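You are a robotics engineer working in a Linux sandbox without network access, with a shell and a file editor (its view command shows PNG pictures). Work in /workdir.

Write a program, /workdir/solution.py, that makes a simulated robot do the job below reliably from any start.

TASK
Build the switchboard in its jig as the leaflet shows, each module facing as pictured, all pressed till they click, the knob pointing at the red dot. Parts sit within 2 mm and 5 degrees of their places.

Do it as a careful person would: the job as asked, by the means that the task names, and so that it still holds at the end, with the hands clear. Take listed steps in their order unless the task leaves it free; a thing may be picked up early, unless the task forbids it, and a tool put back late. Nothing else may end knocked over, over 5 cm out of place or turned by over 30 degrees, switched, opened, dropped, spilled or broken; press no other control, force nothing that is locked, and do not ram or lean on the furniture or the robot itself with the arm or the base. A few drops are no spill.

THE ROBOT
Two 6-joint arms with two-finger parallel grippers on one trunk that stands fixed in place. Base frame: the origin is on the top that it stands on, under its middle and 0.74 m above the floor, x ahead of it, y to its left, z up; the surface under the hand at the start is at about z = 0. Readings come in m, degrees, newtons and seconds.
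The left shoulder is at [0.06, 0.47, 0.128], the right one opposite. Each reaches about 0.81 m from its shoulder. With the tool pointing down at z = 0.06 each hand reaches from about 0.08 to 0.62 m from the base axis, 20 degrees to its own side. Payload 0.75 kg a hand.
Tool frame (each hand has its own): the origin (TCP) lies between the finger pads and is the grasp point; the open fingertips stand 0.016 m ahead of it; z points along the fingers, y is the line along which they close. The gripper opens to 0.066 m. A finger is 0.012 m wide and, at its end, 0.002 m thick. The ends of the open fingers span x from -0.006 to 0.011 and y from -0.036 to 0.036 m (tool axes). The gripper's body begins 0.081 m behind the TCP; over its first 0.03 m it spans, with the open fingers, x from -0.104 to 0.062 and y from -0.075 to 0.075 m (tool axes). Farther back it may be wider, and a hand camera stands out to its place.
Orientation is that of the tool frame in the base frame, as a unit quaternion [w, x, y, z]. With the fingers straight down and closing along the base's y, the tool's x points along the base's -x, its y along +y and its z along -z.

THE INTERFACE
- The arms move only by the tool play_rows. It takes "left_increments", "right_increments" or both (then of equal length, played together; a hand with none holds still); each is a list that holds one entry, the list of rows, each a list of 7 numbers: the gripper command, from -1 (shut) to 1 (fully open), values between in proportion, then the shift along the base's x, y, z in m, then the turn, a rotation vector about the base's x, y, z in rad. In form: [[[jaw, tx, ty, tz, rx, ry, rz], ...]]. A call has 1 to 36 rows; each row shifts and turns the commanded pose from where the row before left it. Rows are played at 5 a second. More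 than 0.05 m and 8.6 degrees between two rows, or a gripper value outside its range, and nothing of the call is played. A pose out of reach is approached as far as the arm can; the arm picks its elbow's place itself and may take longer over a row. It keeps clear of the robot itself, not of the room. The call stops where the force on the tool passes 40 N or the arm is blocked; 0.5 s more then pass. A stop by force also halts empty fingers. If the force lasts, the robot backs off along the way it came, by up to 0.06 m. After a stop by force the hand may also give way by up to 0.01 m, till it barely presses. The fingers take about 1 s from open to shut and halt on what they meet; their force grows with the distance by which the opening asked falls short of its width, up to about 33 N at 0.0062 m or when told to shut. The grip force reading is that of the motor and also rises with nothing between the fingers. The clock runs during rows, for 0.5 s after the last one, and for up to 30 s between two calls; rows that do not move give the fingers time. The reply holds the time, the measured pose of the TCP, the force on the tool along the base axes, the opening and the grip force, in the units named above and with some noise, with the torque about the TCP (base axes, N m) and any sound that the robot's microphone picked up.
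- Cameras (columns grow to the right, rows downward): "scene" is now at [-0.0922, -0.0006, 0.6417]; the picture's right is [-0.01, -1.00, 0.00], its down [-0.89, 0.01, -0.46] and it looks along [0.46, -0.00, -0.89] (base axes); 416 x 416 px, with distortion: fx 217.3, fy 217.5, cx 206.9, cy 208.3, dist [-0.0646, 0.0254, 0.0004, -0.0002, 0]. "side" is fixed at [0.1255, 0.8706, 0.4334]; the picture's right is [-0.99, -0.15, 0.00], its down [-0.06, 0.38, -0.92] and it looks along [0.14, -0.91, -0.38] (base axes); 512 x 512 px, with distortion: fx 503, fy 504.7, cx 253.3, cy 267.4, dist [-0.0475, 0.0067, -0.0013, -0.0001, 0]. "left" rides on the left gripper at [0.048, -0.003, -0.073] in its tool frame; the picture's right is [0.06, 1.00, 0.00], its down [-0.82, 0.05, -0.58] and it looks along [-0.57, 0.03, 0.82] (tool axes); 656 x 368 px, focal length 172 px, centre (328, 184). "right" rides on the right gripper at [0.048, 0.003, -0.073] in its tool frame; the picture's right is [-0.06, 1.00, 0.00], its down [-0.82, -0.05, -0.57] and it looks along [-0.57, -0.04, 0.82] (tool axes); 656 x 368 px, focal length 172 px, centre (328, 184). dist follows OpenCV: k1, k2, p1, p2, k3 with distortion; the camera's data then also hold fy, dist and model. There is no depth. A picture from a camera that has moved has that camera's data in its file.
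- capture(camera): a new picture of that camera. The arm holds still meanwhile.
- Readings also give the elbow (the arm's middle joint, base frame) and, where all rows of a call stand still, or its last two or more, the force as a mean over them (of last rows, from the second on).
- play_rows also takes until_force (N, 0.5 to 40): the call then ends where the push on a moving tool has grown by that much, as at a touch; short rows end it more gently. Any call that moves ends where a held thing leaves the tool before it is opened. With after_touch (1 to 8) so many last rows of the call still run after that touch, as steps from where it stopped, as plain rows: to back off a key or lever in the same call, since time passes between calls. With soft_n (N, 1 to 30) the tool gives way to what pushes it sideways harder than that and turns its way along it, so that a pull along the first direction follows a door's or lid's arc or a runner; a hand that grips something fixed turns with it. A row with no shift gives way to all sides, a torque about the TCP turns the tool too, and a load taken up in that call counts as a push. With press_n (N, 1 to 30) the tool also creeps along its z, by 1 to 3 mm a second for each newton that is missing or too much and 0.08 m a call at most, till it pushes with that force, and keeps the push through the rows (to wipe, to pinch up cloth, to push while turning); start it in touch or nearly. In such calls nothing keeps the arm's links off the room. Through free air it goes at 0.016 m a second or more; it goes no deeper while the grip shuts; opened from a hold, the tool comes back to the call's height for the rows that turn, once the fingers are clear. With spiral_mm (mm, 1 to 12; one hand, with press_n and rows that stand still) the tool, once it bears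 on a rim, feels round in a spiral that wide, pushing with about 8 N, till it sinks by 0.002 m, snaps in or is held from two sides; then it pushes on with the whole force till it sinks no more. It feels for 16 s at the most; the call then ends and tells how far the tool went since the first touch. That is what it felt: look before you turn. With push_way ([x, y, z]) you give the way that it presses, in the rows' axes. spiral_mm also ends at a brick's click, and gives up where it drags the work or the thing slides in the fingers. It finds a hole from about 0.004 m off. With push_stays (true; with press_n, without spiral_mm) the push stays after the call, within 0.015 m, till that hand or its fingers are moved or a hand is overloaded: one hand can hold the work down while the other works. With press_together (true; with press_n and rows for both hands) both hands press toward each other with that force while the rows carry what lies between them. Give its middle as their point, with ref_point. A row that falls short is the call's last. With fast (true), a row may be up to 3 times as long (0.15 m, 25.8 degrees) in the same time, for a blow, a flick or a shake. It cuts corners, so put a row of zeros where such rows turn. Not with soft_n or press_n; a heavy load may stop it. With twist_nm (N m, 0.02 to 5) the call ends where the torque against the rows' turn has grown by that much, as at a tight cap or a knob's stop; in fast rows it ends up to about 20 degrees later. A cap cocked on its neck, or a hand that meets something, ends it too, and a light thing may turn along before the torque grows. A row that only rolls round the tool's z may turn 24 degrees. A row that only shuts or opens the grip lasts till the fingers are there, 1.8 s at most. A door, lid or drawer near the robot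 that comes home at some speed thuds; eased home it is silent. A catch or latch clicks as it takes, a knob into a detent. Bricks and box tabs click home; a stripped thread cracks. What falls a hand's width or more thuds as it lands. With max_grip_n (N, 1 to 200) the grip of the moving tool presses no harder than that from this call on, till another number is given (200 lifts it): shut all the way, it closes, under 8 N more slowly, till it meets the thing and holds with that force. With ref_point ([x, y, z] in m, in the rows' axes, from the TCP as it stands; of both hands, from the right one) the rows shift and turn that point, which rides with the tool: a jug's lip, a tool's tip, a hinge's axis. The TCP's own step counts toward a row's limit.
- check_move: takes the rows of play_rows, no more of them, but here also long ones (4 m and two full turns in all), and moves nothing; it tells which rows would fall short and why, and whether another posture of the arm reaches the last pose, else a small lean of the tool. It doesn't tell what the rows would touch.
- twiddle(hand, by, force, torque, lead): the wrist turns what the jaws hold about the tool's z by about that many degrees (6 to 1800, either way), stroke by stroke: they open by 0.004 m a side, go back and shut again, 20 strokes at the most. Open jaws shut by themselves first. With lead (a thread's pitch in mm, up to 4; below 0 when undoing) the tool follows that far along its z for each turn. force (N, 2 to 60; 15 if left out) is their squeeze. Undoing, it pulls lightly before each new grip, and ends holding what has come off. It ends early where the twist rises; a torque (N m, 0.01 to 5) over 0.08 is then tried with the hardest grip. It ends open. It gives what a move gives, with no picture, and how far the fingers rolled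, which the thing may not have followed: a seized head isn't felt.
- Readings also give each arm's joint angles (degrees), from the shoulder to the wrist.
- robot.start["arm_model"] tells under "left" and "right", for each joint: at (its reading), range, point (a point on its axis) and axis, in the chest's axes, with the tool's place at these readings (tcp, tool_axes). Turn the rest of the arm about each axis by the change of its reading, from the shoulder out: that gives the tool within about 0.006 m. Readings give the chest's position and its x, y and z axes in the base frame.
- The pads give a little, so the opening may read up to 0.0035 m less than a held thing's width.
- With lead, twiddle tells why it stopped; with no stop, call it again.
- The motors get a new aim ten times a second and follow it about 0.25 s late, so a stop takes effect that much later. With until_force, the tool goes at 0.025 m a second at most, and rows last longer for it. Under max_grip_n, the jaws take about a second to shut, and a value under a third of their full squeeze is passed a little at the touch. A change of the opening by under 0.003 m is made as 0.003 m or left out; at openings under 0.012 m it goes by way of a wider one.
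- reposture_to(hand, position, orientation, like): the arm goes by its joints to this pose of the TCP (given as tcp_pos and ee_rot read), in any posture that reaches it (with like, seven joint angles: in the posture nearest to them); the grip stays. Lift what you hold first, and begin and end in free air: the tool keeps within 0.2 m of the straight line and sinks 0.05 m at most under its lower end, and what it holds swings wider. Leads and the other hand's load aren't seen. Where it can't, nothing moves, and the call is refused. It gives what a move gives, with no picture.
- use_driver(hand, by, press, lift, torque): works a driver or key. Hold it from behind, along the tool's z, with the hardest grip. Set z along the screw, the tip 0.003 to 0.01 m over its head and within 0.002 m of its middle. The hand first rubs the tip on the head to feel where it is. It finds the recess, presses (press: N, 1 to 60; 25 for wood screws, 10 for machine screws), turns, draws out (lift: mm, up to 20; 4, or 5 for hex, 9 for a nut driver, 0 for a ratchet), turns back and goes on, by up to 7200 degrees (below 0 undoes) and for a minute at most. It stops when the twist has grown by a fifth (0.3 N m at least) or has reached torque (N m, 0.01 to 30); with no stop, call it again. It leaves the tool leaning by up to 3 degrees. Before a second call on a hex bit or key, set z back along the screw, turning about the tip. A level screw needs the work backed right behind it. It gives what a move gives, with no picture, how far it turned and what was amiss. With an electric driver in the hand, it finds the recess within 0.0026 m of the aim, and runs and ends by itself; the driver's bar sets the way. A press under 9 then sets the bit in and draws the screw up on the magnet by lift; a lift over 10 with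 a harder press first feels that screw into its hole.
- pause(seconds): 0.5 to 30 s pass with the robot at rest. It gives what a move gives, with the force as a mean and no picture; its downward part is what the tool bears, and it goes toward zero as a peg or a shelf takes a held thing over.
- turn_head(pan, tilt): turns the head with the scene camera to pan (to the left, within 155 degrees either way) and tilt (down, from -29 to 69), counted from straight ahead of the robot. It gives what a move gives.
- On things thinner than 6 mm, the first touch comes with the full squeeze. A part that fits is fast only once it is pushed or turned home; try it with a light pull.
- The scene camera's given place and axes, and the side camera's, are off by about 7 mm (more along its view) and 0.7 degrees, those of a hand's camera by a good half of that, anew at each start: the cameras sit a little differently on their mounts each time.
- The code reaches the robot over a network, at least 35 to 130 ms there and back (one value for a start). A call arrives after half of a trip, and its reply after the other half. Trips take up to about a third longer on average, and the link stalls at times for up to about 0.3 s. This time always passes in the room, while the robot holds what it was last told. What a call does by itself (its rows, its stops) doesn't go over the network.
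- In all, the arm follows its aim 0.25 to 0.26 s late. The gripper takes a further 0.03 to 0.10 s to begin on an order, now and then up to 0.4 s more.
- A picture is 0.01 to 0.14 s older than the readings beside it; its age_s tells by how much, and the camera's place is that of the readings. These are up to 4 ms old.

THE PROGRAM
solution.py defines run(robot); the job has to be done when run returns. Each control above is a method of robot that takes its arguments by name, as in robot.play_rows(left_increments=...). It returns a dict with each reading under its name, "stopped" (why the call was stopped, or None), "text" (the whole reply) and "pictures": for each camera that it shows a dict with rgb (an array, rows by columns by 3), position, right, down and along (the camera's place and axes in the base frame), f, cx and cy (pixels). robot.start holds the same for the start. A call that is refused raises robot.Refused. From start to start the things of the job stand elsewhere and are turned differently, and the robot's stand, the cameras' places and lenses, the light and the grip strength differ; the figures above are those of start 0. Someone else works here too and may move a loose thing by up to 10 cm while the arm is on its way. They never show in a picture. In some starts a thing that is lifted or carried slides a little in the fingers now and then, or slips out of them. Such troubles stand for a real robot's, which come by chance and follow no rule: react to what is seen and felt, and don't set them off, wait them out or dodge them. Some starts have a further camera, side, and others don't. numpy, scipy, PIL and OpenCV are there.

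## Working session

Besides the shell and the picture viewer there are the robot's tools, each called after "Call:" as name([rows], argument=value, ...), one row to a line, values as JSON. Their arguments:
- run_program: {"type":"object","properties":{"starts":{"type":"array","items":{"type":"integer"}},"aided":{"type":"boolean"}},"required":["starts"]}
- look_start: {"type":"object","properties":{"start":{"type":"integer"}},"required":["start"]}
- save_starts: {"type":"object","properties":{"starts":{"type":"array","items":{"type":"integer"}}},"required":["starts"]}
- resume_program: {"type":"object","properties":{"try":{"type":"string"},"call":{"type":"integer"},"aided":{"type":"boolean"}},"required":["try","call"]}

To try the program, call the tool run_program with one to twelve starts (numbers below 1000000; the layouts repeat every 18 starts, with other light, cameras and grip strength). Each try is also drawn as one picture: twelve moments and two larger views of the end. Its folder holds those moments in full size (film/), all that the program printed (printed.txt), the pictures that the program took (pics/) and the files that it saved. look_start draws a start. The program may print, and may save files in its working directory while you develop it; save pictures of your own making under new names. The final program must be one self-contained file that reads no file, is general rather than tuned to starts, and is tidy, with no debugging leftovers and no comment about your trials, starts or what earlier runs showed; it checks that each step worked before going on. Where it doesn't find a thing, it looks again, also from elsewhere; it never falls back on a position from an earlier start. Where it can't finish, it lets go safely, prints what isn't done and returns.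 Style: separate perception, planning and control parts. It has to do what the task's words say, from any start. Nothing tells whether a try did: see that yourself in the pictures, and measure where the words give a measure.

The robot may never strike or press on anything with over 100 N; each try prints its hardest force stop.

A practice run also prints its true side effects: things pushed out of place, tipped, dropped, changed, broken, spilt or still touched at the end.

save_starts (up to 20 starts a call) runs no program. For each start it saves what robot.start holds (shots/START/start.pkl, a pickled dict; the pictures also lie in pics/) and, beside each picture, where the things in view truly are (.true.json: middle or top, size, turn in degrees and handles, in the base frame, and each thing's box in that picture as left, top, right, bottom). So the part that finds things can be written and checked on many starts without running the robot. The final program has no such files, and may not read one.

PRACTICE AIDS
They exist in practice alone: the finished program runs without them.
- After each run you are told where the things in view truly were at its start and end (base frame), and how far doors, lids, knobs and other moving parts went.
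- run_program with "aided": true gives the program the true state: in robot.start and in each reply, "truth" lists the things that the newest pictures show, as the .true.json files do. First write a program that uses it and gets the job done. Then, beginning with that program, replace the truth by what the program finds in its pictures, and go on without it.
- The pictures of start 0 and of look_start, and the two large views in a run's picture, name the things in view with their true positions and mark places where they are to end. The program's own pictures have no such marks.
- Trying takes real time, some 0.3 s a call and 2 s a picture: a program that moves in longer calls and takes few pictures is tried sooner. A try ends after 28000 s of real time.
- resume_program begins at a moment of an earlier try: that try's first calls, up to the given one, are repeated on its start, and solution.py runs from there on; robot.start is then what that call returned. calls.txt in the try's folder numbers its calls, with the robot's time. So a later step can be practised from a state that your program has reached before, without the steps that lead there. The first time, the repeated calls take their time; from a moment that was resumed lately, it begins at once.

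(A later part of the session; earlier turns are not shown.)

Call:
run_program(starts=[1,3])

```text
start 1: the program ran to its end; ended at 836 s after 379 calls; force stops 0; side effects: none; picture: runs/020_start1/film.png
truly, at the start (base frame, m): module grid middle [0.196, 0.241, 0.005], turned 167.0 degrees; pilot light middle [0.445, -0.025, 0.011], turned -74.0 degrees; rocker switch middle [0.175, -0.074, 0.011], turned -167.0 degrees; rocker switch middle [0.185, -0.318, 0.011], turned -54.0 degrees; rocker switch middle [0.344, -0.167, 0.011], turned -36.0 degrees; fan regulator middle [0.272, -0.401, 0.019], turned 167.0 degrees; outlet module middle [0.329, -0.26, 0.015], turned -13.0 degrees; regulator knob middle [0.413, -0.182, 0.007], turned 56.0 degrees; face plate middle [0.437, 0.157, 0.005], turned 84.0 degrees; switchboard leaflet middle [0.62, 0.029, 0.133], turned -86.0 degrees
truly, at the end (base frame, m): module grid middle [0.288, 0.02, 0.035], turned -90.0 degrees; pilot light middle [0.445, -0.025, 0.011], turned -74.0 degrees; rocker switch middle [0.175, -0.074, 0.011], turned -167.0 degrees; rocker switch middle [0.185, -0.318, 0.011], turned -54.0 degrees; rocker switch middle [0.344, -0.167, 0.011], turned -36.0 degrees; fan regulator middle [0.272, -0.401, 0.019], turned 167.0 degrees; outlet module middle [0.329, -0.26, 0.015], turned -13.0 degrees; regulator knob middle [0.413, -0.182, 0.007], turned 56.0 degrees; face plate middle [0.437, 0.157, 0.005], turned 84.0 degrees
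Mishap: the grid is not where it was
Mishap: the grid is not seen on the board
Mishap: the left arm fell short
Mishap: the left arm fell short
Mishap: the left arm fell short
Not done: grid, pilot, rocker, rocker, rocker, regulator, outlet, plate, knob (the grid was not found)

start 3: the program ran to its end; ended at 706 s after 452 calls; force stops 0; side effects: none; picture: runs/020_start3/film.png
truly, at the start (base frame, m): module grid middle [0.2, 0.296, 0.005], turned -65.0 degrees; pilot light middle [0.122, -0.296, 0.011], turned 2.0 degrees; rocker switch middle [0.366, -0.257, 0.011], turned -89.0 degrees; rocker switch middle [0.217, -0.415, 0.011], turned 94.0 degrees; rocker switch middle [0.211, -0.216, 0.011], turned -56.0 degrees; fan regulator middle [0.392, -0.529, 0.019], turned -63.0 degrees; outlet module middle [0.44, -0.306, 0.015], turned -18.0 degrees; regulator knob middle [0.43, -0.187, 0.007], turned 59.0 degrees; face plate middle [0.55, 0.262, 0.005], turned 4.0 degrees; switchboard leaflet middle [0.623, -0.145, 0.133], turned -95.0 degrees
truly, at the end (base frame, m): module grid middle [0.338, -0.08, 0.035], turned -90.0 degrees; pilot light middle [0.338, 0.0, 0.038], turned 90.0 degrees; rocker switch middle [0.22, -0.051, 0.017], turned 179.0 degrees; rocker switch middle [0.217, -0.415, 0.011], turned 94.0 degrees; rocker switch middle [0.211, -0.216, 0.011], turned -56.0 degrees; fan regulator middle [0.392, -0.529, 0.019], turned -63.0 degrees; outlet module middle [0.44, -0.306, 0.015], turned -18.0 degrees; regulator knob middle [0.43, -0.187, 0.007], turned 59.0 degrees; face plate middle [0.55, 0.262, 0.005], turned 4.0 degrees; green spool middle [0.449, 0.79, 0.031], turned -180.0 degrees
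Mishap: the pilot does not enter its seat
Mishap: the board is not seen clearly
Mishap: the pilot does not enter its seat
Mishap: the rocker is not held fit for seating
Mishap: the rocker is not held fit for seating
Mishap: the rocker is not held fit for seating
Mishap: the rocker is not in the fingers as it should be
Mishap: the board is not seen clearly
Mishap: the rocker is not in the fingers as it should be
Mishap: the rocker is not in the fingers as it should be
Mishap: the rocker is not held fit for seating
Not done: rocker, rocker, rocker, regulator, outlet, plate, knob (too many mishaps)
```

```bash
cd /workdir && sed -n 30,62p runs/020_start1/dbg.txt | cut -c1-170; echo; awk '/SEATED/{f=1} f' runs/020_start3/dbg.txt | cut -c1-150 | head -110
```

```text
#43 78s examine rocker [ 0.467 -0.015] 0.48
#43 78s    recognise [ 0.462 -0.014] -> pilot 1668 (0.466,-0.038,0.009) left side y106
#43 78s PICK left grid (0.207,0.248,0.000) upright y168 lean 0 w26
#46 87s    refit grid -> grid 1.00 [ 2.7 -3.6 -0.6 -0.1  0.2  0. ]
#48 88s    refit grid -> None
#48 88s !!! MISHAP <run_path>.Mishap: the grid is not where it was ['_persist', '_fit', '_move', 'pick', 'track']
#51 93s examine grid [0.21  0.244] 2.0
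#51 93s    recognise [0.21  0.244] -> grid 12093 (0.289,0.222,-0.001) upright y167
#51 93s PICK left grid (0.289,0.222,-0.001) upright y167 lean 0 w26
#53 95s    refit grid -> grid 0.99 [0.1 0.5 0.3 0.  0.1 0. ]
#55 97s    refit grid -> grid 0.97 [ 0.2  0.3  0.2 -0.1  0.2 -0. ]
#57 100s   jaw 0 -> 25.2
#59 102s    held grid -> 0.85 slip [-0.9 -0.1  0.6  0.1  0.4  0.1]
#59 102s SEAT left grid
#61 106s    held grid -> 0.65 slip [-0.   0.1  0.   0.1 -0.   0. ]
#61 106s    sight board [-0.   0.1 -0.3 -0.3  0.4 -0.1] part in board [-2.7  1.3 87.1 -0.2  0.6  0. ]
#63 110s    held grid -> 0.69 slip [-0. -0.  0. -0. -0. -0.]
#63 110s    sight board [ 0.2  0.3 -0.1 -0.3  0.   0.1] part in board [ 0.3 -1.9 55.9 -6.1  2.  -0.2]
#66 122s    held grid -> 0.65 slip [ 0.1 -0.  -0.   0.  -0.1 -0. ]
#66 122s    sight board [-0.3  0.1  0.3  0.3  0.1 -0. ] part in board [-0.1  0.2 30.1 -0.1 -0.3  0. ]
#68 127s   pushed [ 0.3 -0.4 -0.8 -0.1  0.1  0.2] [-2.8  6.3  2.9] clicks 0
#68 127s   let go (0.303,0.024,0.029) upright y-90 [-2.8  6.3  2.9]
#70 129s   jaw 35 -> 35.2
#72 130s    refit grid -> None
#72 130s !!! MISHAP <run_path>.Mishap: the grid is not seen on the board ['_persist', '_fit', '_move', 'seat', 'sight']
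#75 134s examine grid [0.303 0.024] 2.0
#75 134s    recognise [0.303 0.024] -> None
#78 139s specks [('kn', 0.23, -0.01, 0.15), ('kn', 0.25, 0.18, 0.12), ('kn', 0.3, -0.26, 0.13), ('kn', 0.33, -0.36, 0.1), ('kn', 0.38, -0.05, 0.11), ('kn', 0.17, 0.28, 0.
#80 141s specks [('kn', 0.23, -0.01, 0.15), ('kn', 0.25, 0.18, 0.12), ('kn', 0.3, -0.26, 0.13), ('kn', 0.33, -0.36, 0.1), ('kn', 0.38, -0.05, 0.11), ('kn', 0.17, 0.28, 0.
#82 144s specks [('kn', 0.23, -0.01, 0.15), ('kn', 0.25, 0.18, 0.12), ('kn', 0.3, -0.26, 0.13), ('kn', 0.33, -0.36, 0.1), ('kn', 0.38, -0.05, 0.11), ('kn', 0.17, 0.28, 0.
#84 148s examine regulator [0.29 0.03] 0.15
#84 148s    recognise [0.29 0.03] -> None
#87 159s examine regulator [ 0.41 -0.06] 0.15

#88 147s SEATED
#88 147s PICK right pilot (0.135,-0.302,0.007) left side y-178 lean 4 w32
#90 153s    refit pilot -> pilot 0.91 [-0.5  0.1  0.6 -0.4 -0.1  0.2]
#92 155s    refit pilot -> pilot 0.94 [ 0.3  0.3  0.5 -0.3 -0.4 -0. ]
#94 158s   jaw 0 -> 30.9
#96 160s    held pilot -> 0.84 slip [ 2.2  0.1 -1.5  0.9 -0.7 -0.1]
#96 160s PUT right pilot (0.162,-0.164,0.010) left side y60
#103 173s   let go (0.161,-0.163,0.009) left side y60 [-3.  -2.5 17.9]
#105 175s   jaw 48 -> 47.8
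#106 176s PICK left pilot (0.161,-0.163,0.009) left side y60 lean 47 w45
#109 185s    refit pilot -> pilot 0.80 [-2.7  0.1 -0.  -0.4 -0.   0. ]
#111 188s    refit pilot -> pilot 0.79 [ 0.4  0.4  0.7 -0.4  0.1  0.4]
#113 192s   jaw 0 -> 43.9
#115 193s    held pilot -> 0.81 slip [ 0.2 -0.1 -0.   0.5  0.2  0.4]
#115 193s PUT left pilot (0.320,0.120,0.000) upright y-120
#122 206s   let go (0.321,0.118,0.000) upright y-120 [1.2 1.7 7.1]
#124 208s   jaw 58 -> 57.8
#125 209s PICK left pilot (0.321,0.118,0.000) upright y-120 lean 0 w45
#127 216s    refit pilot -> pilot 0.99 [-0.5 -0.3 -1.1 -1.2  0.4  0.2]
#129 218s    refit pilot -> pilot 1.00 [-0.  -0.1 -0.3 -1.3  0.2 -0.1]
#131 221s   jaw 0 -> 43.9
#133 223s    held pilot -> 0.95 slip [-2.  -0.1 -1.4  0.3 -0.1 -0.3]
#133 223s SEAT left pilot
#135 225s    held pilot -> 0.95 slip [ 0.1  0.  -0.1  0.  -0.1  0.1]
#135 225s    sight board [ 0.3  0.1 -0.2 -0.  -0.1 -0. ] part in board [-82.3  -0.5  86.7  -0.2  -0.   -0.5]
#137 227s    held pilot -> 0.99 slip [-0.1  0.   0.   0.2  0.   0. ]
#137 227s    sight board [ 0.3  0.2 -4.3  0.5  0.4  0. ] part in board [-89.6  -6.4  58.1  -7.1  10.3   0.1]
#139 228s    held pilot -> 1.00 slip [ 0.1  0.  -0.1  0.1 -0.   0.1]
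#139 228s    sight board [ 1.3 -3.1  4.9 -0.7 -0.1 -0. ] part in board [-88.1  -6.9  54.9  -6.6  10.3   0. ]
#142 235s    held pilot -> 0.84 slip [ 0.3  0.  -0.   0.   3.  -0.4]
#142 235s    sight board [ 0.3  1.9  3.1  1.3 -0.7 -0.8] part in board [-75.1   2.3  47.2  -5.1   7.8   0.9]
#144 238s    held pilot -> 0.91 slip [ 0.   0.  -0.1 -0.1  0.4 -0. ]
#144 238s    sight board [-1.4 -0.8 -2.7 -1.   0.4  0.7] part in board [-80.3   0.8  79.6  -4.4   9.2   0.1]
#146 239s    held pilot -> 0.91 slip [ 0.   0.1  0.1 -0.   0.4  0.1]
#146 239s    sight board [ 0.5 -1.2 -0.3 -0.3  0.2  0. ] part in board [-83.1  -2.6  51.1  -7.5  11.6   0.1]
#148 240s    held pilot -> 0.84 slip [-0.  -0.  -0.1 -0.  -0.4 -0. ]
#148 240s    sight board [-0.4  0.6  0.1 -0.   0.1 -0. ] part in board [-77.6   0.4  65.9  -6.3   8.9   0.2]
#151 247s    held pilot -> 0.85 slip [-0.1  0.1  0.1 -0.2  0.3  0. ]
#151 247s    sight board [-0.7  0.9 -0.6 -0.  -0.   0.1] part in board [-72.8   7.1  54.8  -5.2   8.4  -0.2]
#153 250s    held pilot -> 0.86 slip [ 0.1 -0.1 -0.4 -0.2 -0.4 -0.1]
#153 250s    sight board [ 1.4 -2.2  2.5 -0.1 -0.1 -0.1] part in board [-80.7   2.   83.5  -5.    8.1  -0.1]
#155 252s    held pilot -> 0.93 slip [ 0.   0.   0.1 -0.   0.4 -0. ]
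#155 252s    sight board [ 0.6 -1.2  1.7 -0.4 -0.1  0. ] part in board [-83.9  -3.6  53.6  -7.4  11.4  -0.1]
#157 253s    held pilot -> 0.82 slip [-0.1  0.   0.2 -0.  -0.3 -0. ]
#157 253s    sight board [-1.2  2.2 -3.8  0.6  0.1  0.1] part in board [-79.5  -1.3  57.   -6.9   9.8  -0.2]
#159 258s    held pilot -> 0.76 slip [-0.2  0.1  0.3 -0.1  0.3  0.1]
#159 258s    sight board [-1.1  2.4 -0.8  0.  -0.  -0.1] part in board [-75.5   4.4  39.9   0.9  -1.    0.3]
#161 262s    held pilot -> 0.86 slip [ 0.1 -0.1 -0.2  0.1  0.1  0. ]
#161 262s    sight board [-0.  -0.2 -0.   0.1  0.  -0. ] part in board [-74.7   5.2  73.4   1.2  -1.4   0.2]
#163 264s    held pilot -> 0.81 slip [-0.   0.  -0.1 -0.   0.1 -0. ]
#163 264s    sight board [ 2.1 -4.1  6.5 -0.9 -0.1 -0. ] part in board [-83.   -4.8  53.9  -7.2  11.3   0.3]
#165 265s    held pilot -> 0.82 slip [ 0.  -0.  -0.1 -0.  -0.4  0. ]
#165 265s    sight board [-0.7  1.6 -5.5  0.8  0.2  0.1] part in board [-79.7  -1.3  64.3  -6.9   9.2   0.1]
#168 271s    held pilot -> 0.84 slip [-0.1  0.1  0.2 -0.1  0.3  0. ]
#168 271s    sight board [-1.5  2.8 -0.8  0.1  0.  -0. ] part in board [-66.9   7.2  40.    0.7  -0.5   0. ]
#170 274s    held pilot -> 0.85 slip [ 0.  -0.1 -0.1 -0.   0.1 -0. ]
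#170 274s    sight board [ 0.   0.2 -0.1  0.1 -0.  -0. ] part in board [-59.5  10.4  90.7   1.5  -2.   -0.1]
#172 276s    held pilot -> 0.95 slip [-0.   0.1  0.   0.   0.1 -0.1]
#172 276s    sight board [ 0.3 -1.   0.2 -0.1  0.1  0. ] part in board [-83.1  -1.4  42.8  -7.7  11.6  -0. ]
#174 277s    held pilot -> 0.82 slip [-0.  -0.  -0.   0.  -0.4  0. ]
#174 277s    sight board [ 0.5 -1.   0.8 -0.1  0.  -0. ] part in board [-80.1  -0.3  65.1  -6.7   9.3   0.1]
#177 284s    held pilot -> 0.84 slip [-0.1  0.  -0.1 -0.   0.2 -0.1]
#177 284s    sight board [-0.8  1.7 -1.1  0.  -0.1  0.1] part in board [-68.7  10.4  40.2   0.4  -0.7  -0.3]
#178 286s !!! MISHAP <run_path>.Mishap: the pilot does not enter its seat ['_persist', '_fit', '_move', 'seat', '_enter']
#178 286s SEAT left pilot
#180 288s    held pilot -> 0.84 slip [ 0.1 -0.1 -0.3 -0.2 -0.3 -0. ]
#180 288s    sight board [-0.3  0.3 -0.5 -0.1  0.1 -0.1] part in board [-81.7   0.   69.1  -0.7   1.3   0.1]
#182 289s    held pilot -> 0.95 slip [-0.2  0.   0.3  0.1  0.5  0. ]
#182 289s !!! MISHAP <run_path>.Mishap: the board is not seen clearly ['_persist', '_fit', '_move', 'seat', '_enter', 'sight']
#183 291s SEAT left pilot
#185 293s    held pilot -> 0.94 slip [ 0.  -0.  -0.   0.  -0.1  0. ]
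#185 293s    sight board [-0.2  0.2 -0.3 -0.   0.  -0. ] part in board [-81.2  -0.2  84.3  -0.2  -0.    0. ]
#187 294s    held pilot -> 0.91 slip [-0.1  0.  -0.1  0.1  0.1 -0. ]
#187 294s    sight board [ 2.4 -4.3  5.9 -0.9 -0.1 -0. ] part in board [-84.5  -4.3  53.9  -7.3  11.8   0.3]
#189 296s    held pilot -> 0.81 slip [-0.   0.   0.1  0.  -0.3  0. ]
#189 296s    sight board [-0.9  1.2 -5.1  0.6  0.1  0. ] part in board [-77.9  -0.5  64.1  -6.9   9.   -0.3]
#192 302s    held pilot -> 0.81 slip [-0.2  0.1  0.2 -0.1  0.3  0.1]
#192 302s    sight board [-1.6  3.  -1.1  0.1  0.1  0. ] part in board [-72.9   5.7  39.8   0.7  -0.7   0.1]
#194 304s    held pilot -> 0.85 slip [ 0.1 -0.1 -0.2  0.1  0.  -0.1]
#194 304s    sight board [-0.  -0.   0.3 -0.   0.  -0. ] part in board [-72.3   5.8  67.    0.5  -0.4   0. ]
#196 306s    held pilot -> 0.92 slip [-0.1  0.1  0.1  0.1  0.1  0. ]
#196 306s    sight board [ 2.6 -4.9  7.2 -0.9 -0.2  0. ] part in board [-84.6  -4.2  50.8  -7.8  11.8  -0.2]
#198 307s    held pilot -> 0.81 slip [-0.   0.   0.1  0.1 -0.2 -0. ]
#198 307s    sight board [-1.2  2.4 -7.4  0.9  0.2  0.1] part in board [-77.9   1.2  61.2  -7.1   9.3  -0. ]
#200 313s    held pilot -> 0.86 slip [-0.1  0.  -0.1 -0.2  0.2  0.1]
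#200 313s    sight board [-1.4  2.3  0.  -0.   0.  -0.1] part in board [-68.7   8.8  40.2   0.7  -0.7   0.3]
#202 315s    held pilot -> 0.90 slip [ 0.  -0.1 -0.  -0.1  0.1  0. ]
#202 315s    sight board [ 0.1  0.1  0.1  0.1  0.  -0. ] part in board [-62.8  12.4  83.7   1.5  -1.7   0.6]
#204 317s    held pilot -> 0.76 slip [-0.1  0.1  0.1  0.1 -0.2  0. ]
#204 317s    sight board [-0.   0.  -0.2 -0.1  0.1  0.1] part in board [-81.7  -3.5  51.4  -7.4  10.7  -0.2]
#206 320s    held pilot -> 0.79 slip [ 0.  0.  0.  0. -0.  0.]
#206 320s    sight board [ 0.3 -0.5  0.2 -0.1 -0.1 -0. ] part in board [-81.1  -1.9  57.4  -7.1  10.5   0.1]
#208 328s    held pilot -> 0.90 slip [-0.1 -0.   0.1  0.  -0.2  0.1]
#208 328s    sight board [ 0.1  0.6 -0.1  0.  -0.2  0. ] part in board [-79.7  -0.3  32.    0.2  -0.7  -0.1]
#210 330s    held pilot -> 0.83 slip [ 0.1 -0.  -0.2 -0.1  0.1 -0. ]
#210 330s    sight board [ 2.3  0.5  3.8  0.1 -1.8  0.8] part in board [-80.7  -1.5  56.3  -1.8  -0.3  -1.1]
#212 336s    held pilot -> 0.88 slip [-0.1 -0.  -0.1 -0.1 -0.3 -0.1]
#212 336s    sight board [-2.  -0.6 -3.6 -0.2  0.8 -0.7] part in board [-80.2   3.5  38.9   1.6  -0.9   1.2]
#214 338s    held pilot -> 0.83 slip [ 0.1 -0.  -0.2 -0.2  0.2 -0. ]
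#214 338s    sight board [-0.1  0.4  0.3  0.2  0.2 -0. ] part in board [-81.8   3.6  67.6   1.9  -0.8   1.3]
#216 340s    held pilot -> 0.81 slip [-0.1  0.1  0.3  0.   0.1 -0. ]
#216 340s    sight board [ 0.  -0.8 -0.2 -0.1  0.5  0. ] part in board [-80.9   0.9  60.5  -6.4  10.    0.3]
#218 345s    held pilot -> 0.77 slip [-0.1  0.   0.2 -0.1  0.1 -0.1]
#218 345s    sight board [-0.5  0.5 -0.3 -0.   0.2 -0.1] part in board [-78.2   5.4  39.1   1.2  -0.8  -0. ]
#219 350s !!! MISHAP <run_path>.Mishap: the pilot does not enter its seat ['_persist', '_fit', '_move', 'seat', '_enter']
#220 351s SEAT left pilot
#222 352s    held pilot -> 0.86 slip [ 0.1 -0.1 -0.3 -0.  -0.1 -0. ]
#222 352s    sight board [ 0.   0.1 -0.3 -0.1  0.   0. ] part in board [-80.5   1.4  89.8   0.3  -0.6  -0.3]
#224 354s    held pilot -> 0.88 slip [ 0.3 -0.  -0.3 -0.8  1.  -0.7]
#224 354s    sight board [ 0.2 -1.3  0.3 -0.3  0.2  0. ] part in board [-83.8  -2.5  56.6  -6.2  12.2   0.8]
```

```bash
cd /workdir && wc -l src/*.py && cat b.sh build.py && cat src/a_head.py src/b_shape.py src/c_parts.py
```

```text
   87 src/a_head.py
  144 src/b_shape.py
  112 src/c_parts.py
  210 src/d_vision.py
  206 src/e_search.py
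   61 src/e_track.py
  105 src/f_chain.py
  361 src/g1_planning.py
   74 src/g2_bench.py
  127 src/h_arm.py
  425 src/i_job.py
 1912 total
#!/bin/bash
# b.sh [run upto] : development build
cd /workdir
if [ -n "$1" ]; then echo "REPLAY=('$1',$2)" > tmp/replay.py; else echo "REPLAY=None" > tmp/replay.py; fi
python3 build.py tmp/rec.py tmp/replay.py tmp/dev.py && python3 -c "import ast;ast.parse(open('solution.py').read())"
import sys,glob
# build.py [extra files...]  -> solution.py
names=sorted(glob.glob('/workdir/src/*.py'))+sys.argv[1:]
open('/workdir/solution.py','w').write('\n\n'.join(open(n).read() for n in names))
"""Builds the switchboard in its jig with two soft arms and their hand cameras."""
from contextlib import suppress
from copy import copy
from functools import cache, cached_property
from itertools import product

import cv2
import numpy as np
from scipy.spatial.transform import Rotation

MM = 1e-3
DEG = np.pi / 180
X, Y, Z = np.eye(3)


# ======================================================================================
# Geometry: poses are 4 x 4 matrices, lengths metres, angles radians
# ======================================================================================

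def turn(vector):
    """The rotation matrix of a rotation vector."""
    return Rotation.from_rotvec(vector).as_matrix()


def turn_vector(matrix):
    """The rotation vector of a rotation matrix."""
    return Rotation.from_matrix(matrix).as_rotvec()


def pose(position=(0, 0, 0), rotation=np.eye(3)):
    """A pose, or an array of poses from arrays of positions and rotations."""
    position = np.asarray(position, float)
    result = np.zeros(np.broadcast_shapes(position.shape[:-1], rotation.shape[:-2]) + (4, 4))
    result[..., :3, :3], result[..., :3, 3], result[..., 3, 3] = rotation, position, 1
    return result


def flat_pose(x, y, z, yaw):
    return pose((x, y, z), turn(Z * yaw))


def inverse(frame):
    return pose(-frame[:3, :3].T @ frame[:3, 3], frame[:3, :3].T)


def carry(frame, points):
    return np.asarray(points) @ frame[:3, :3].T + frame[:3, 3]


def difference(target, source):
    """The shift and turn, along the base axes, that take source to target."""
    rotation = target[..., :3, :3] @ np.swapaxes(source[..., :3, :3], -1, -2)
    return np.concatenate([target[..., :3, 3] - source[..., :3, 3], turn_vector(rotation)], axis=-1)


def moved(frame, step):
    """The frame after a shift and a turn about its own origin, both along the base axes."""
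    return pose(frame[..., :3, 3] + step[..., :3], turn(step[..., 3:]) @ frame[..., :3, :3])


def shifted(frame, shift):
    return pose(frame[..., :3, 3] + shift, frame[..., :3, :3])


def straight_path(start, end, stride, swing=6 * DEG):
    """Poses from just after start to end, at most a stride and a swing apart."""
    step = difference(end, start)
    count = int(np.ceil(max(length(step[:3]) / stride, length(step[3:]) / swing, 1)))
    return moved(start, np.outer(np.arange(1, count + 1) / count, step))


def yaw_of(frame):
    """The heading of a thing, taken from its y axis, which is level in every resting pose."""
    return np.arctan2(-frame[0, 1], frame[1, 1])


def wrap(angle, period=2 * np.pi):
    return (angle + period / 2) % period - period / 2


def unit(vectors):
    vectors = np.asarray(vectors, float)
    return vectors / np.maximum(np.linalg.norm(vectors, axis=-1, keepdims=True), 1e-12)


def length(vector):
    return float(np.linalg.norm(vector))
# ======================================================================================
# Shapes: things are sets of painted convex prisms
# ======================================================================================

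# A paint's colour; its tint (see View.tints) facing up and in shade; how far these tints stray.
PAINTS = {
    "table": ((58, 100, 80), (0.04, 0.01, -0.05), (0.04, 0.01, -0.05), (0.14, 0.06, 0.30)),
    "white": ((185, 190, 186), (0.40, 0.13, 1.00), (0.35, 0.10, 0.50), (0.10, 0.06, 0.30)),
    "dark": ((40, 42, 48), (0.34, 0.18, -0.50), (0.22, 0.08, -1.20), (0.13, 0.08, 0.30)),
    "red": ((135, 35, 35), (1.60, 0.10, -0.10), (1.50, 0.03, -0.70), (0.35, 0.15, 0.45)),
    "grey": ((108, 116, 126), (0.36, 0.20, 0.30), (0.10, 0.11, -0.80), (0.08, 0.05, 0.30)),
    "cream": ((200, 192, 150), (0.48, -0.06, 0.70), (0.32, -0.20, -0.40), (0.08, 0.06, 0.25)),
    "wood": ((140, 108, 62), (0.64, -0.24, 0.15), (0.73, -0.55, -0.50), (0.10, 0.14, 0.30)),
    "blue": ((42, 68, 120), (0.18, 0.47, 0.05), (0.30, 0.35, -0.80), (0.14, 0.10, 0.30)),
    "finger": ((12, 13, 13), (0.30, 0.10, -1.30), (0.30, 0.10, -1.30), (0.20, 0.10, 0.40)),
}
PAINT_INDEX = {name: index for index, name in enumerate(PAINTS)}
PAINT_COLOURS, LIT_TINTS, SHADED_TINTS, TINT_SPREADS = (np.array(column) for column in zip(*PAINTS.values()))
TABLE, TABLE_HUE = PAINT_INDEX["table"], np.array([-0.48, -0.17])


class Prism:
    """A convex solid between two outlines (anticlockwise, in mm) at heights zs, with round edges."""

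    def __init__(self, lower, upper, zs, paint, fillet=0.0, frame=np.eye(4)):
        count = len(lower)
        rings = [np.c_[outline, np.full(count, z)] for outline, z in zip((lower, upper), zs)]
        self.corners = carry(frame, np.vstack(rings) * MM)
        self.paint = PAINT_INDEX[paint]
        self.fillet = fillet * MM
        sides = [(i, (i + 1) % count) for i in range(count)]
        self.faces = [[i, j, j + count, i + count] for i, j in sides]
        self.faces += [list(range(count))[::-1], list(range(count, 2 * count))]
        first = self.corners[[face[:3] for face in self.faces]]
        self.normals = unit(np.cross(first[:, 1] - first[:, 0], first[:, 2] - first[:, 1]))
        self.offsets = np.sum(self.normals * first[:, 0], axis=1)
        self.edges = []
        for i, j in sides:
            self.edges += [(i, j, i, count), (i + count, j + count, i, count + 1), (j, j + count, i, j)]

    def placed(self, frame):
        other = copy(self)
        other.corners, other.normals = carry(frame, self.corners), self.normals @ frame[:3, :3].T
        other.offsets = self.offsets + other.normals @ frame[:3, 3]
        return other

    def distance(self, points):
        """About how far outside an array of points lies; negative inside."""
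        beyond = points @ self.normals.T - self.offsets
        return np.linalg.norm(np.maximum(beyond, 0), axis=-1) + np.minimum(beyond.max(axis=-1), 0)

    def hides(self, eye, points, margin):
        """Which points the prism, grown by a margin, covers as seen from the eye."""
        slope = (points - eye) @ self.normals.T
        reach = (self.offsets + margin - self.normals @ eye) / np.where(slope == 0, 1e-12, slope)
        return np.where(slope < 0, reach, 0).max(axis=-1) < np.where(slope < 0, np.inf, reach).min(axis=-1)


def rectangle(xs, ys):
    (x0, x1), (y0, y1) = sorted(xs), sorted(ys)
    return [(x0, y0), (x1, y0), (x1, y1), (x0, y1)]


def box(xs, ys, zs, paint, fillet=0.0, frame=np.eye(4)):
    return Prism(rectangle(xs, ys), rectangle(xs, ys), zs, paint, fillet, frame)


def disc(centre, diameter, zs, paint, sides=10, fillet=0.0):
    angles = np.arange(sides) * 2 * np.pi / sides
    radius = diameter / 2 / np.cos(np.pi / sides)
    outline = np.c_[np.cos(angles), np.sin(angles)] * radius + centre
    return Prism(outline, outline, zs, paint, fillet)


def span(size):
    return -size / 2, size / 2


def beam(start, end, width):
    """A square bar of a width in mm between two points."""
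    along = unit(np.subtract(end, start))
    across = unit(np.cross(along, X if abs(along[0]) < 0.9 else Y))
    frame = pose(start, np.c_[across, np.cross(along, across), along])
    return box(span(width), span(width), (0, length(np.subtract(end, start)) / MM), "dark", frame=frame)


class Shape:
    """Prisms joined into one rigid thing, with points sampled along all their edges."""

    def __init__(self, prisms, spacing=2.0):
        self.prisms = prisms
        self.normals = np.vstack([prism.normals for prism in prisms])
        self.offsets = np.concatenate([prism.offsets for prism in prisms])
        self.first_face = np.cumsum([0] + [len(prism.normals) for prism in prisms])[:-1]
        self.face_paint = np.concatenate([np.full(len(p.normals), p.paint) for p in prisms])
        self.corners = np.vstack([prism.corners for prism in prisms])
        self.centre, self.half = (self.corners.min(0) + self.corners.max(0)) / 2, np.ptp(self.corners, axis=0) / 2
        self.radius = np.linalg.norm(self.corners - self.centre, axis=1).max()
        self.hull = box(*np.c_[self.corners.min(0), self.corners.max(0)] / MM, "dark")
        samples = []
        for prism in prisms:
            for i, j, left, right in prism.edges:
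                edge = prism.corners[j] - prism.corners[i]
                if length(edge) < 0.4 * MM:
                    continue
                count = max(1, round(length(edge) / (spacing * MM)))
                for share in (np.arange(count) + 0.5) / count:
                    samples.append(np.r_[prism.corners[i] + share * edge, unit(edge),
                                         prism.normals[left], prism.normals[right], prism.fillet])
        self.points, self.tangents, self.left, self.right, self.fillets = np.split(
            np.array(samples), [3, 6, 9, 12], axis=1)

    def keep_edges(self, wanted):
        self.points, self.tangents, self.left, self.right, self.fillets = (
            column[wanted] for column in (self.points, self.tangents, self.left, self.right, self.fillets))

    def cast(self, origin, rays):
        """For unit rays from one origin: the distance to the shape (inf: a miss), the face hit."""
        distance, face = np.full(len(rays), np.inf), np.zeros(len(rays), int)
        towards = self.centre - origin
        near = np.flatnonzero(towards @ towards - (rays @ towards) ** 2 < self.radius ** 2)
        if len(near) == 0:
            return distance, face
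        slope = rays[near] @ self.normals.T
        slope[np.abs(slope) < 1e-12] = 1e-12
        reach = (self.offsets - self.normals @ origin) / slope
        entering = np.where(slope < 0, reach, -np.inf)
        enter = np.maximum.reduceat(entering, self.first_face, axis=1)
        leave = np.minimum.reduceat(np.where(slope > 0, reach, np.inf), self.first_face, axis=1)
        distance[near] = np.where((enter < leave) & (enter > 0), enter, np.inf).min(axis=1)
        face[near] = np.argmax(entering == distance[near, None], axis=1)
        return distance, face

    def edge_points(self, eye):
        """Where the edge samples appear from the eye, allowing for the rounding; which face it."""
        sight = eye - self.points
        left_seen = np.sum(self.left * sight, axis=1) > 0
        right_seen = np.sum(self.right * sight, axis=1) > 0
        outward = unit(self.left + self.right)
        grazing = unit(np.cross(self.tangents, sight))
        grazing *= np.sign(np.sum(grazing * outward, axis=1, keepdims=True))
        bulge = np.where((left_seen & right_seen)[:, None], outward, grazing)
        inset = outward / np.sum(outward * self.left, axis=1, keepdims=True)
        return self.points + self.fillets * (bulge - inset), left_seen | right_seen
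# ======================================================================================
# The parts, in mm, each standing on z = 0 and facing +y as in the leaflet
# ======================================================================================

PITCH, SLOT_DEPTH, DIVIDER = 23.0, 42.3, 2.65
GRID_SIZE, PLATE_SIZE, PLATE_WINDOW = (208.0, 73.5, 10.0), (218.0, 86.0, 9.0), (185.0, 46.7)
JIG_SIZE, RAIL_TOP, STOP_TOP = (269.0, 115.2, 10.5), 30.0, 36.8
MODULE_HEIGHT, MODULE_LENGTH, NARROW, WIDE = 30.0, 45.0, 22.2, 45.2
BODY_HEIGHT, BODY_LENGTH, CAP_OVERHANG = 18.0, 41.0, 1.3
KNOB_WIDTH, KNOB_HEIGHT, SHAFT_TOP = 25.0, 13.5, 38.0
LEAFLET_SIZE, LEAFLET_LEAN = (420.0, 300.0), pose(rotation=turn(X * -28 * DEG))
FINGER_TIP, FINGER_MIDDLE = 16.0, 3.4
FULL_OPENING = 66 * MM
PINCH = pose((FINGER_MIDDLE * MM, 0, FINGER_TIP * MM))


def frame_prisms(size, window, paint):
    zs = (0, size[2])
    return ([box(span(size[0]), (s * window[1] / 2, s * size[1] / 2), zs, paint) for s in (1, -1)]
            + [box((s * window[0] / 2, s * size[0] / 2), span(window[1]), zs, paint) for s in (1, -1)])


def grid_prisms():
    dividers = [box(np.add(span(DIVIDER), k * PITCH), span(SLOT_DEPTH), (0, GRID_SIZE[2]), "grey")
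                for k in (-3, -2, -1, 0, 2)]
    return frame_prisms(GRID_SIZE, (8 * PITCH - DIVIDER, SLOT_DEPTH), "grey") + dividers


def jig_prisms():
    prisms = [box(span(JIG_SIZE[0]), span(JIG_SIZE[1]), (2.5, JIG_SIZE[2]), "wood", 1.2)]
    for s in (1, -1):
        prisms.append(box(span(230), (s * 23.5, s * 48.0), (JIG_SIZE[2], RAIL_TOP + 0.7), "wood", 1.2))
        for t in (1, -1):
            prisms.append(box((t * 104.6, t * 115.7), (s * 24, s * 47.7), (RAIL_TOP + 0.7, STOP_TOP), "blue", 2))
            prisms.append(box((t * 85.1, t * 104.6), (s * 37.3, s * 47.7), (RAIL_TOP + 0.7, STOP_TOP), "blue", 2))
    return prisms


def module_prisms(width):
    return [box(span(width), span(MODULE_LENGTH), (BODY_HEIGHT, MODULE_HEIGHT), "white", 0.3),
            box(span(width - 2 * CAP_OVERHANG), span(BODY_LENGTH), (0, BODY_HEIGHT), "dark", 0.9)]


def printed_dot(centre, diameter, paint):
    return disc(centre, diameter, (MODULE_HEIGHT, MODULE_HEIGHT + 0.1), paint)


def make_shapes():
    paddle = pose((0, 0, 32.4 * MM), turn(X * 4.1 * DEG))
    scale = [printed_dot((-17.5 * np.sin(k * np.pi / 3), 17.5 * np.cos(k * np.pi / 3)), 1.2 + 0.5 * k, "dark")
             for k in range(2, 6)]
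    return {
        "jig": Shape(jig_prisms(), 3.0),
        "grid": Shape(grid_prisms(), 3.0),
        "plate": Shape(frame_prisms(PLATE_SIZE, PLATE_WINDOW, "cream"), 3.0),
        "pilot": Shape(module_prisms(NARROW) + [box(span(12.8), span(29.2), (30, 32.0), "red")], 1.5),
        "rocker": Shape(module_prisms(NARROW) + [
            box(span(17.1), span(38.2), (-4, 0), "white", 0.3, paddle),
            box(span(10.2), (11.4, 16.9), (0, 0.1), "red", 0, paddle)], 1.5),
        "regulator": Shape(module_prisms(WIDE) + scale + [
            disc((0, 0), 5.6, (MODULE_HEIGHT, SHAFT_TOP), "dark", 12),
            printed_dot((0, 17.5), 4.5, "red")], 1.5),
        "outlet": Shape(module_prisms(WIDE) + [
            printed_dot((0, 12), 8, "dark"),
            printed_dot((9.6, -9.2), 5.6, "dark"), printed_dot((-9.6, -9.2), 5.6, "dark")], 1.5),
        "knob": Shape([disc((0, 0), KNOB_WIDTH, (0, KNOB_HEIGHT), "dark", 32, 0.8),
                       box(span(2.6), (1.0, 11.6), (KNOB_HEIGHT, KNOB_HEIGHT + 0.4), "white")], 1.0),
    }


def finger_prisms(opening):
    """The wedges of both fingers in the tool frame."""
    half = opening / 2 / MM
    return [Prism(rectangle((-16.6, 16.0), (s * (half + 4.2), s * (half + 21.2))),
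                  rectangle((-1.5, 8.3), (s * half, s * (half + 1.7))), (-25, FINGER_TIP), "finger")
            for s in (1, -1)]


def knuckle_prisms(opening):
    """The thick roots of the fingers, which fill much of a hand camera's picture."""
    half = opening / 2 / MM
    return [Prism(rectangle((-30, 25), (s * (half + 6), s * (half + 70))),
                  rectangle((-16.6, 19), (s * (half + 3), s * (half + 70))), (-66, -22), "finger")
            for s in (1, -1)]


SHAPES = make_shapes()
NARROW_KINDS, WIDE_KINDS = ("rocker", "pilot"), ("outlet", "regulator")
MODULE_KINDS = NARROW_KINDS + WIDE_KINDS
RESTS = {"upright": np.eye(3), "left side": turn(Y * 85 * DEG), "right side": turn(Y * -85 * DEG),
         "near end": turn(X * 85 * DEG), "far end": turn(X * -85 * DEG), "face down": turn(Y * np.pi)}


def resting(kind, rest, places, yaws):
    """The poses of a part that rests with its middle over the given places (x, y, z of its support)."""
    shape, rotation = SHAPES[kind], RESTS[rest]
    lift = np.r_[-(rotation @ shape.centre)[:2], -(shape.corners @ rotation[2]).min()]
    return pose(places, turn(np.multiply.outer(yaws, Z))) @ pose(lift, rotation)


def rest_of(frame):
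    """The name of the resting pose that is nearest to a pose."""
    return max(RESTS, key=lambda rest: RESTS[rest][2] @ frame[2, :3])


def lookalikes(kind):
    """The kinds, each with a turn about z, that share their outline with a kind."""
    if kind in WIDE_KINDS:
        return [(other, quarter * np.pi / 2) for other in WIDE_KINDS for quarter in range(4)]
    if kind in NARROW_KINDS:
        return [("pilot", 0), ("rocker", 0), ("rocker", np.pi)]
    return [(kind, 0), (kind, np.pi)] if kind == "grid" else [(kind, 0)]
```

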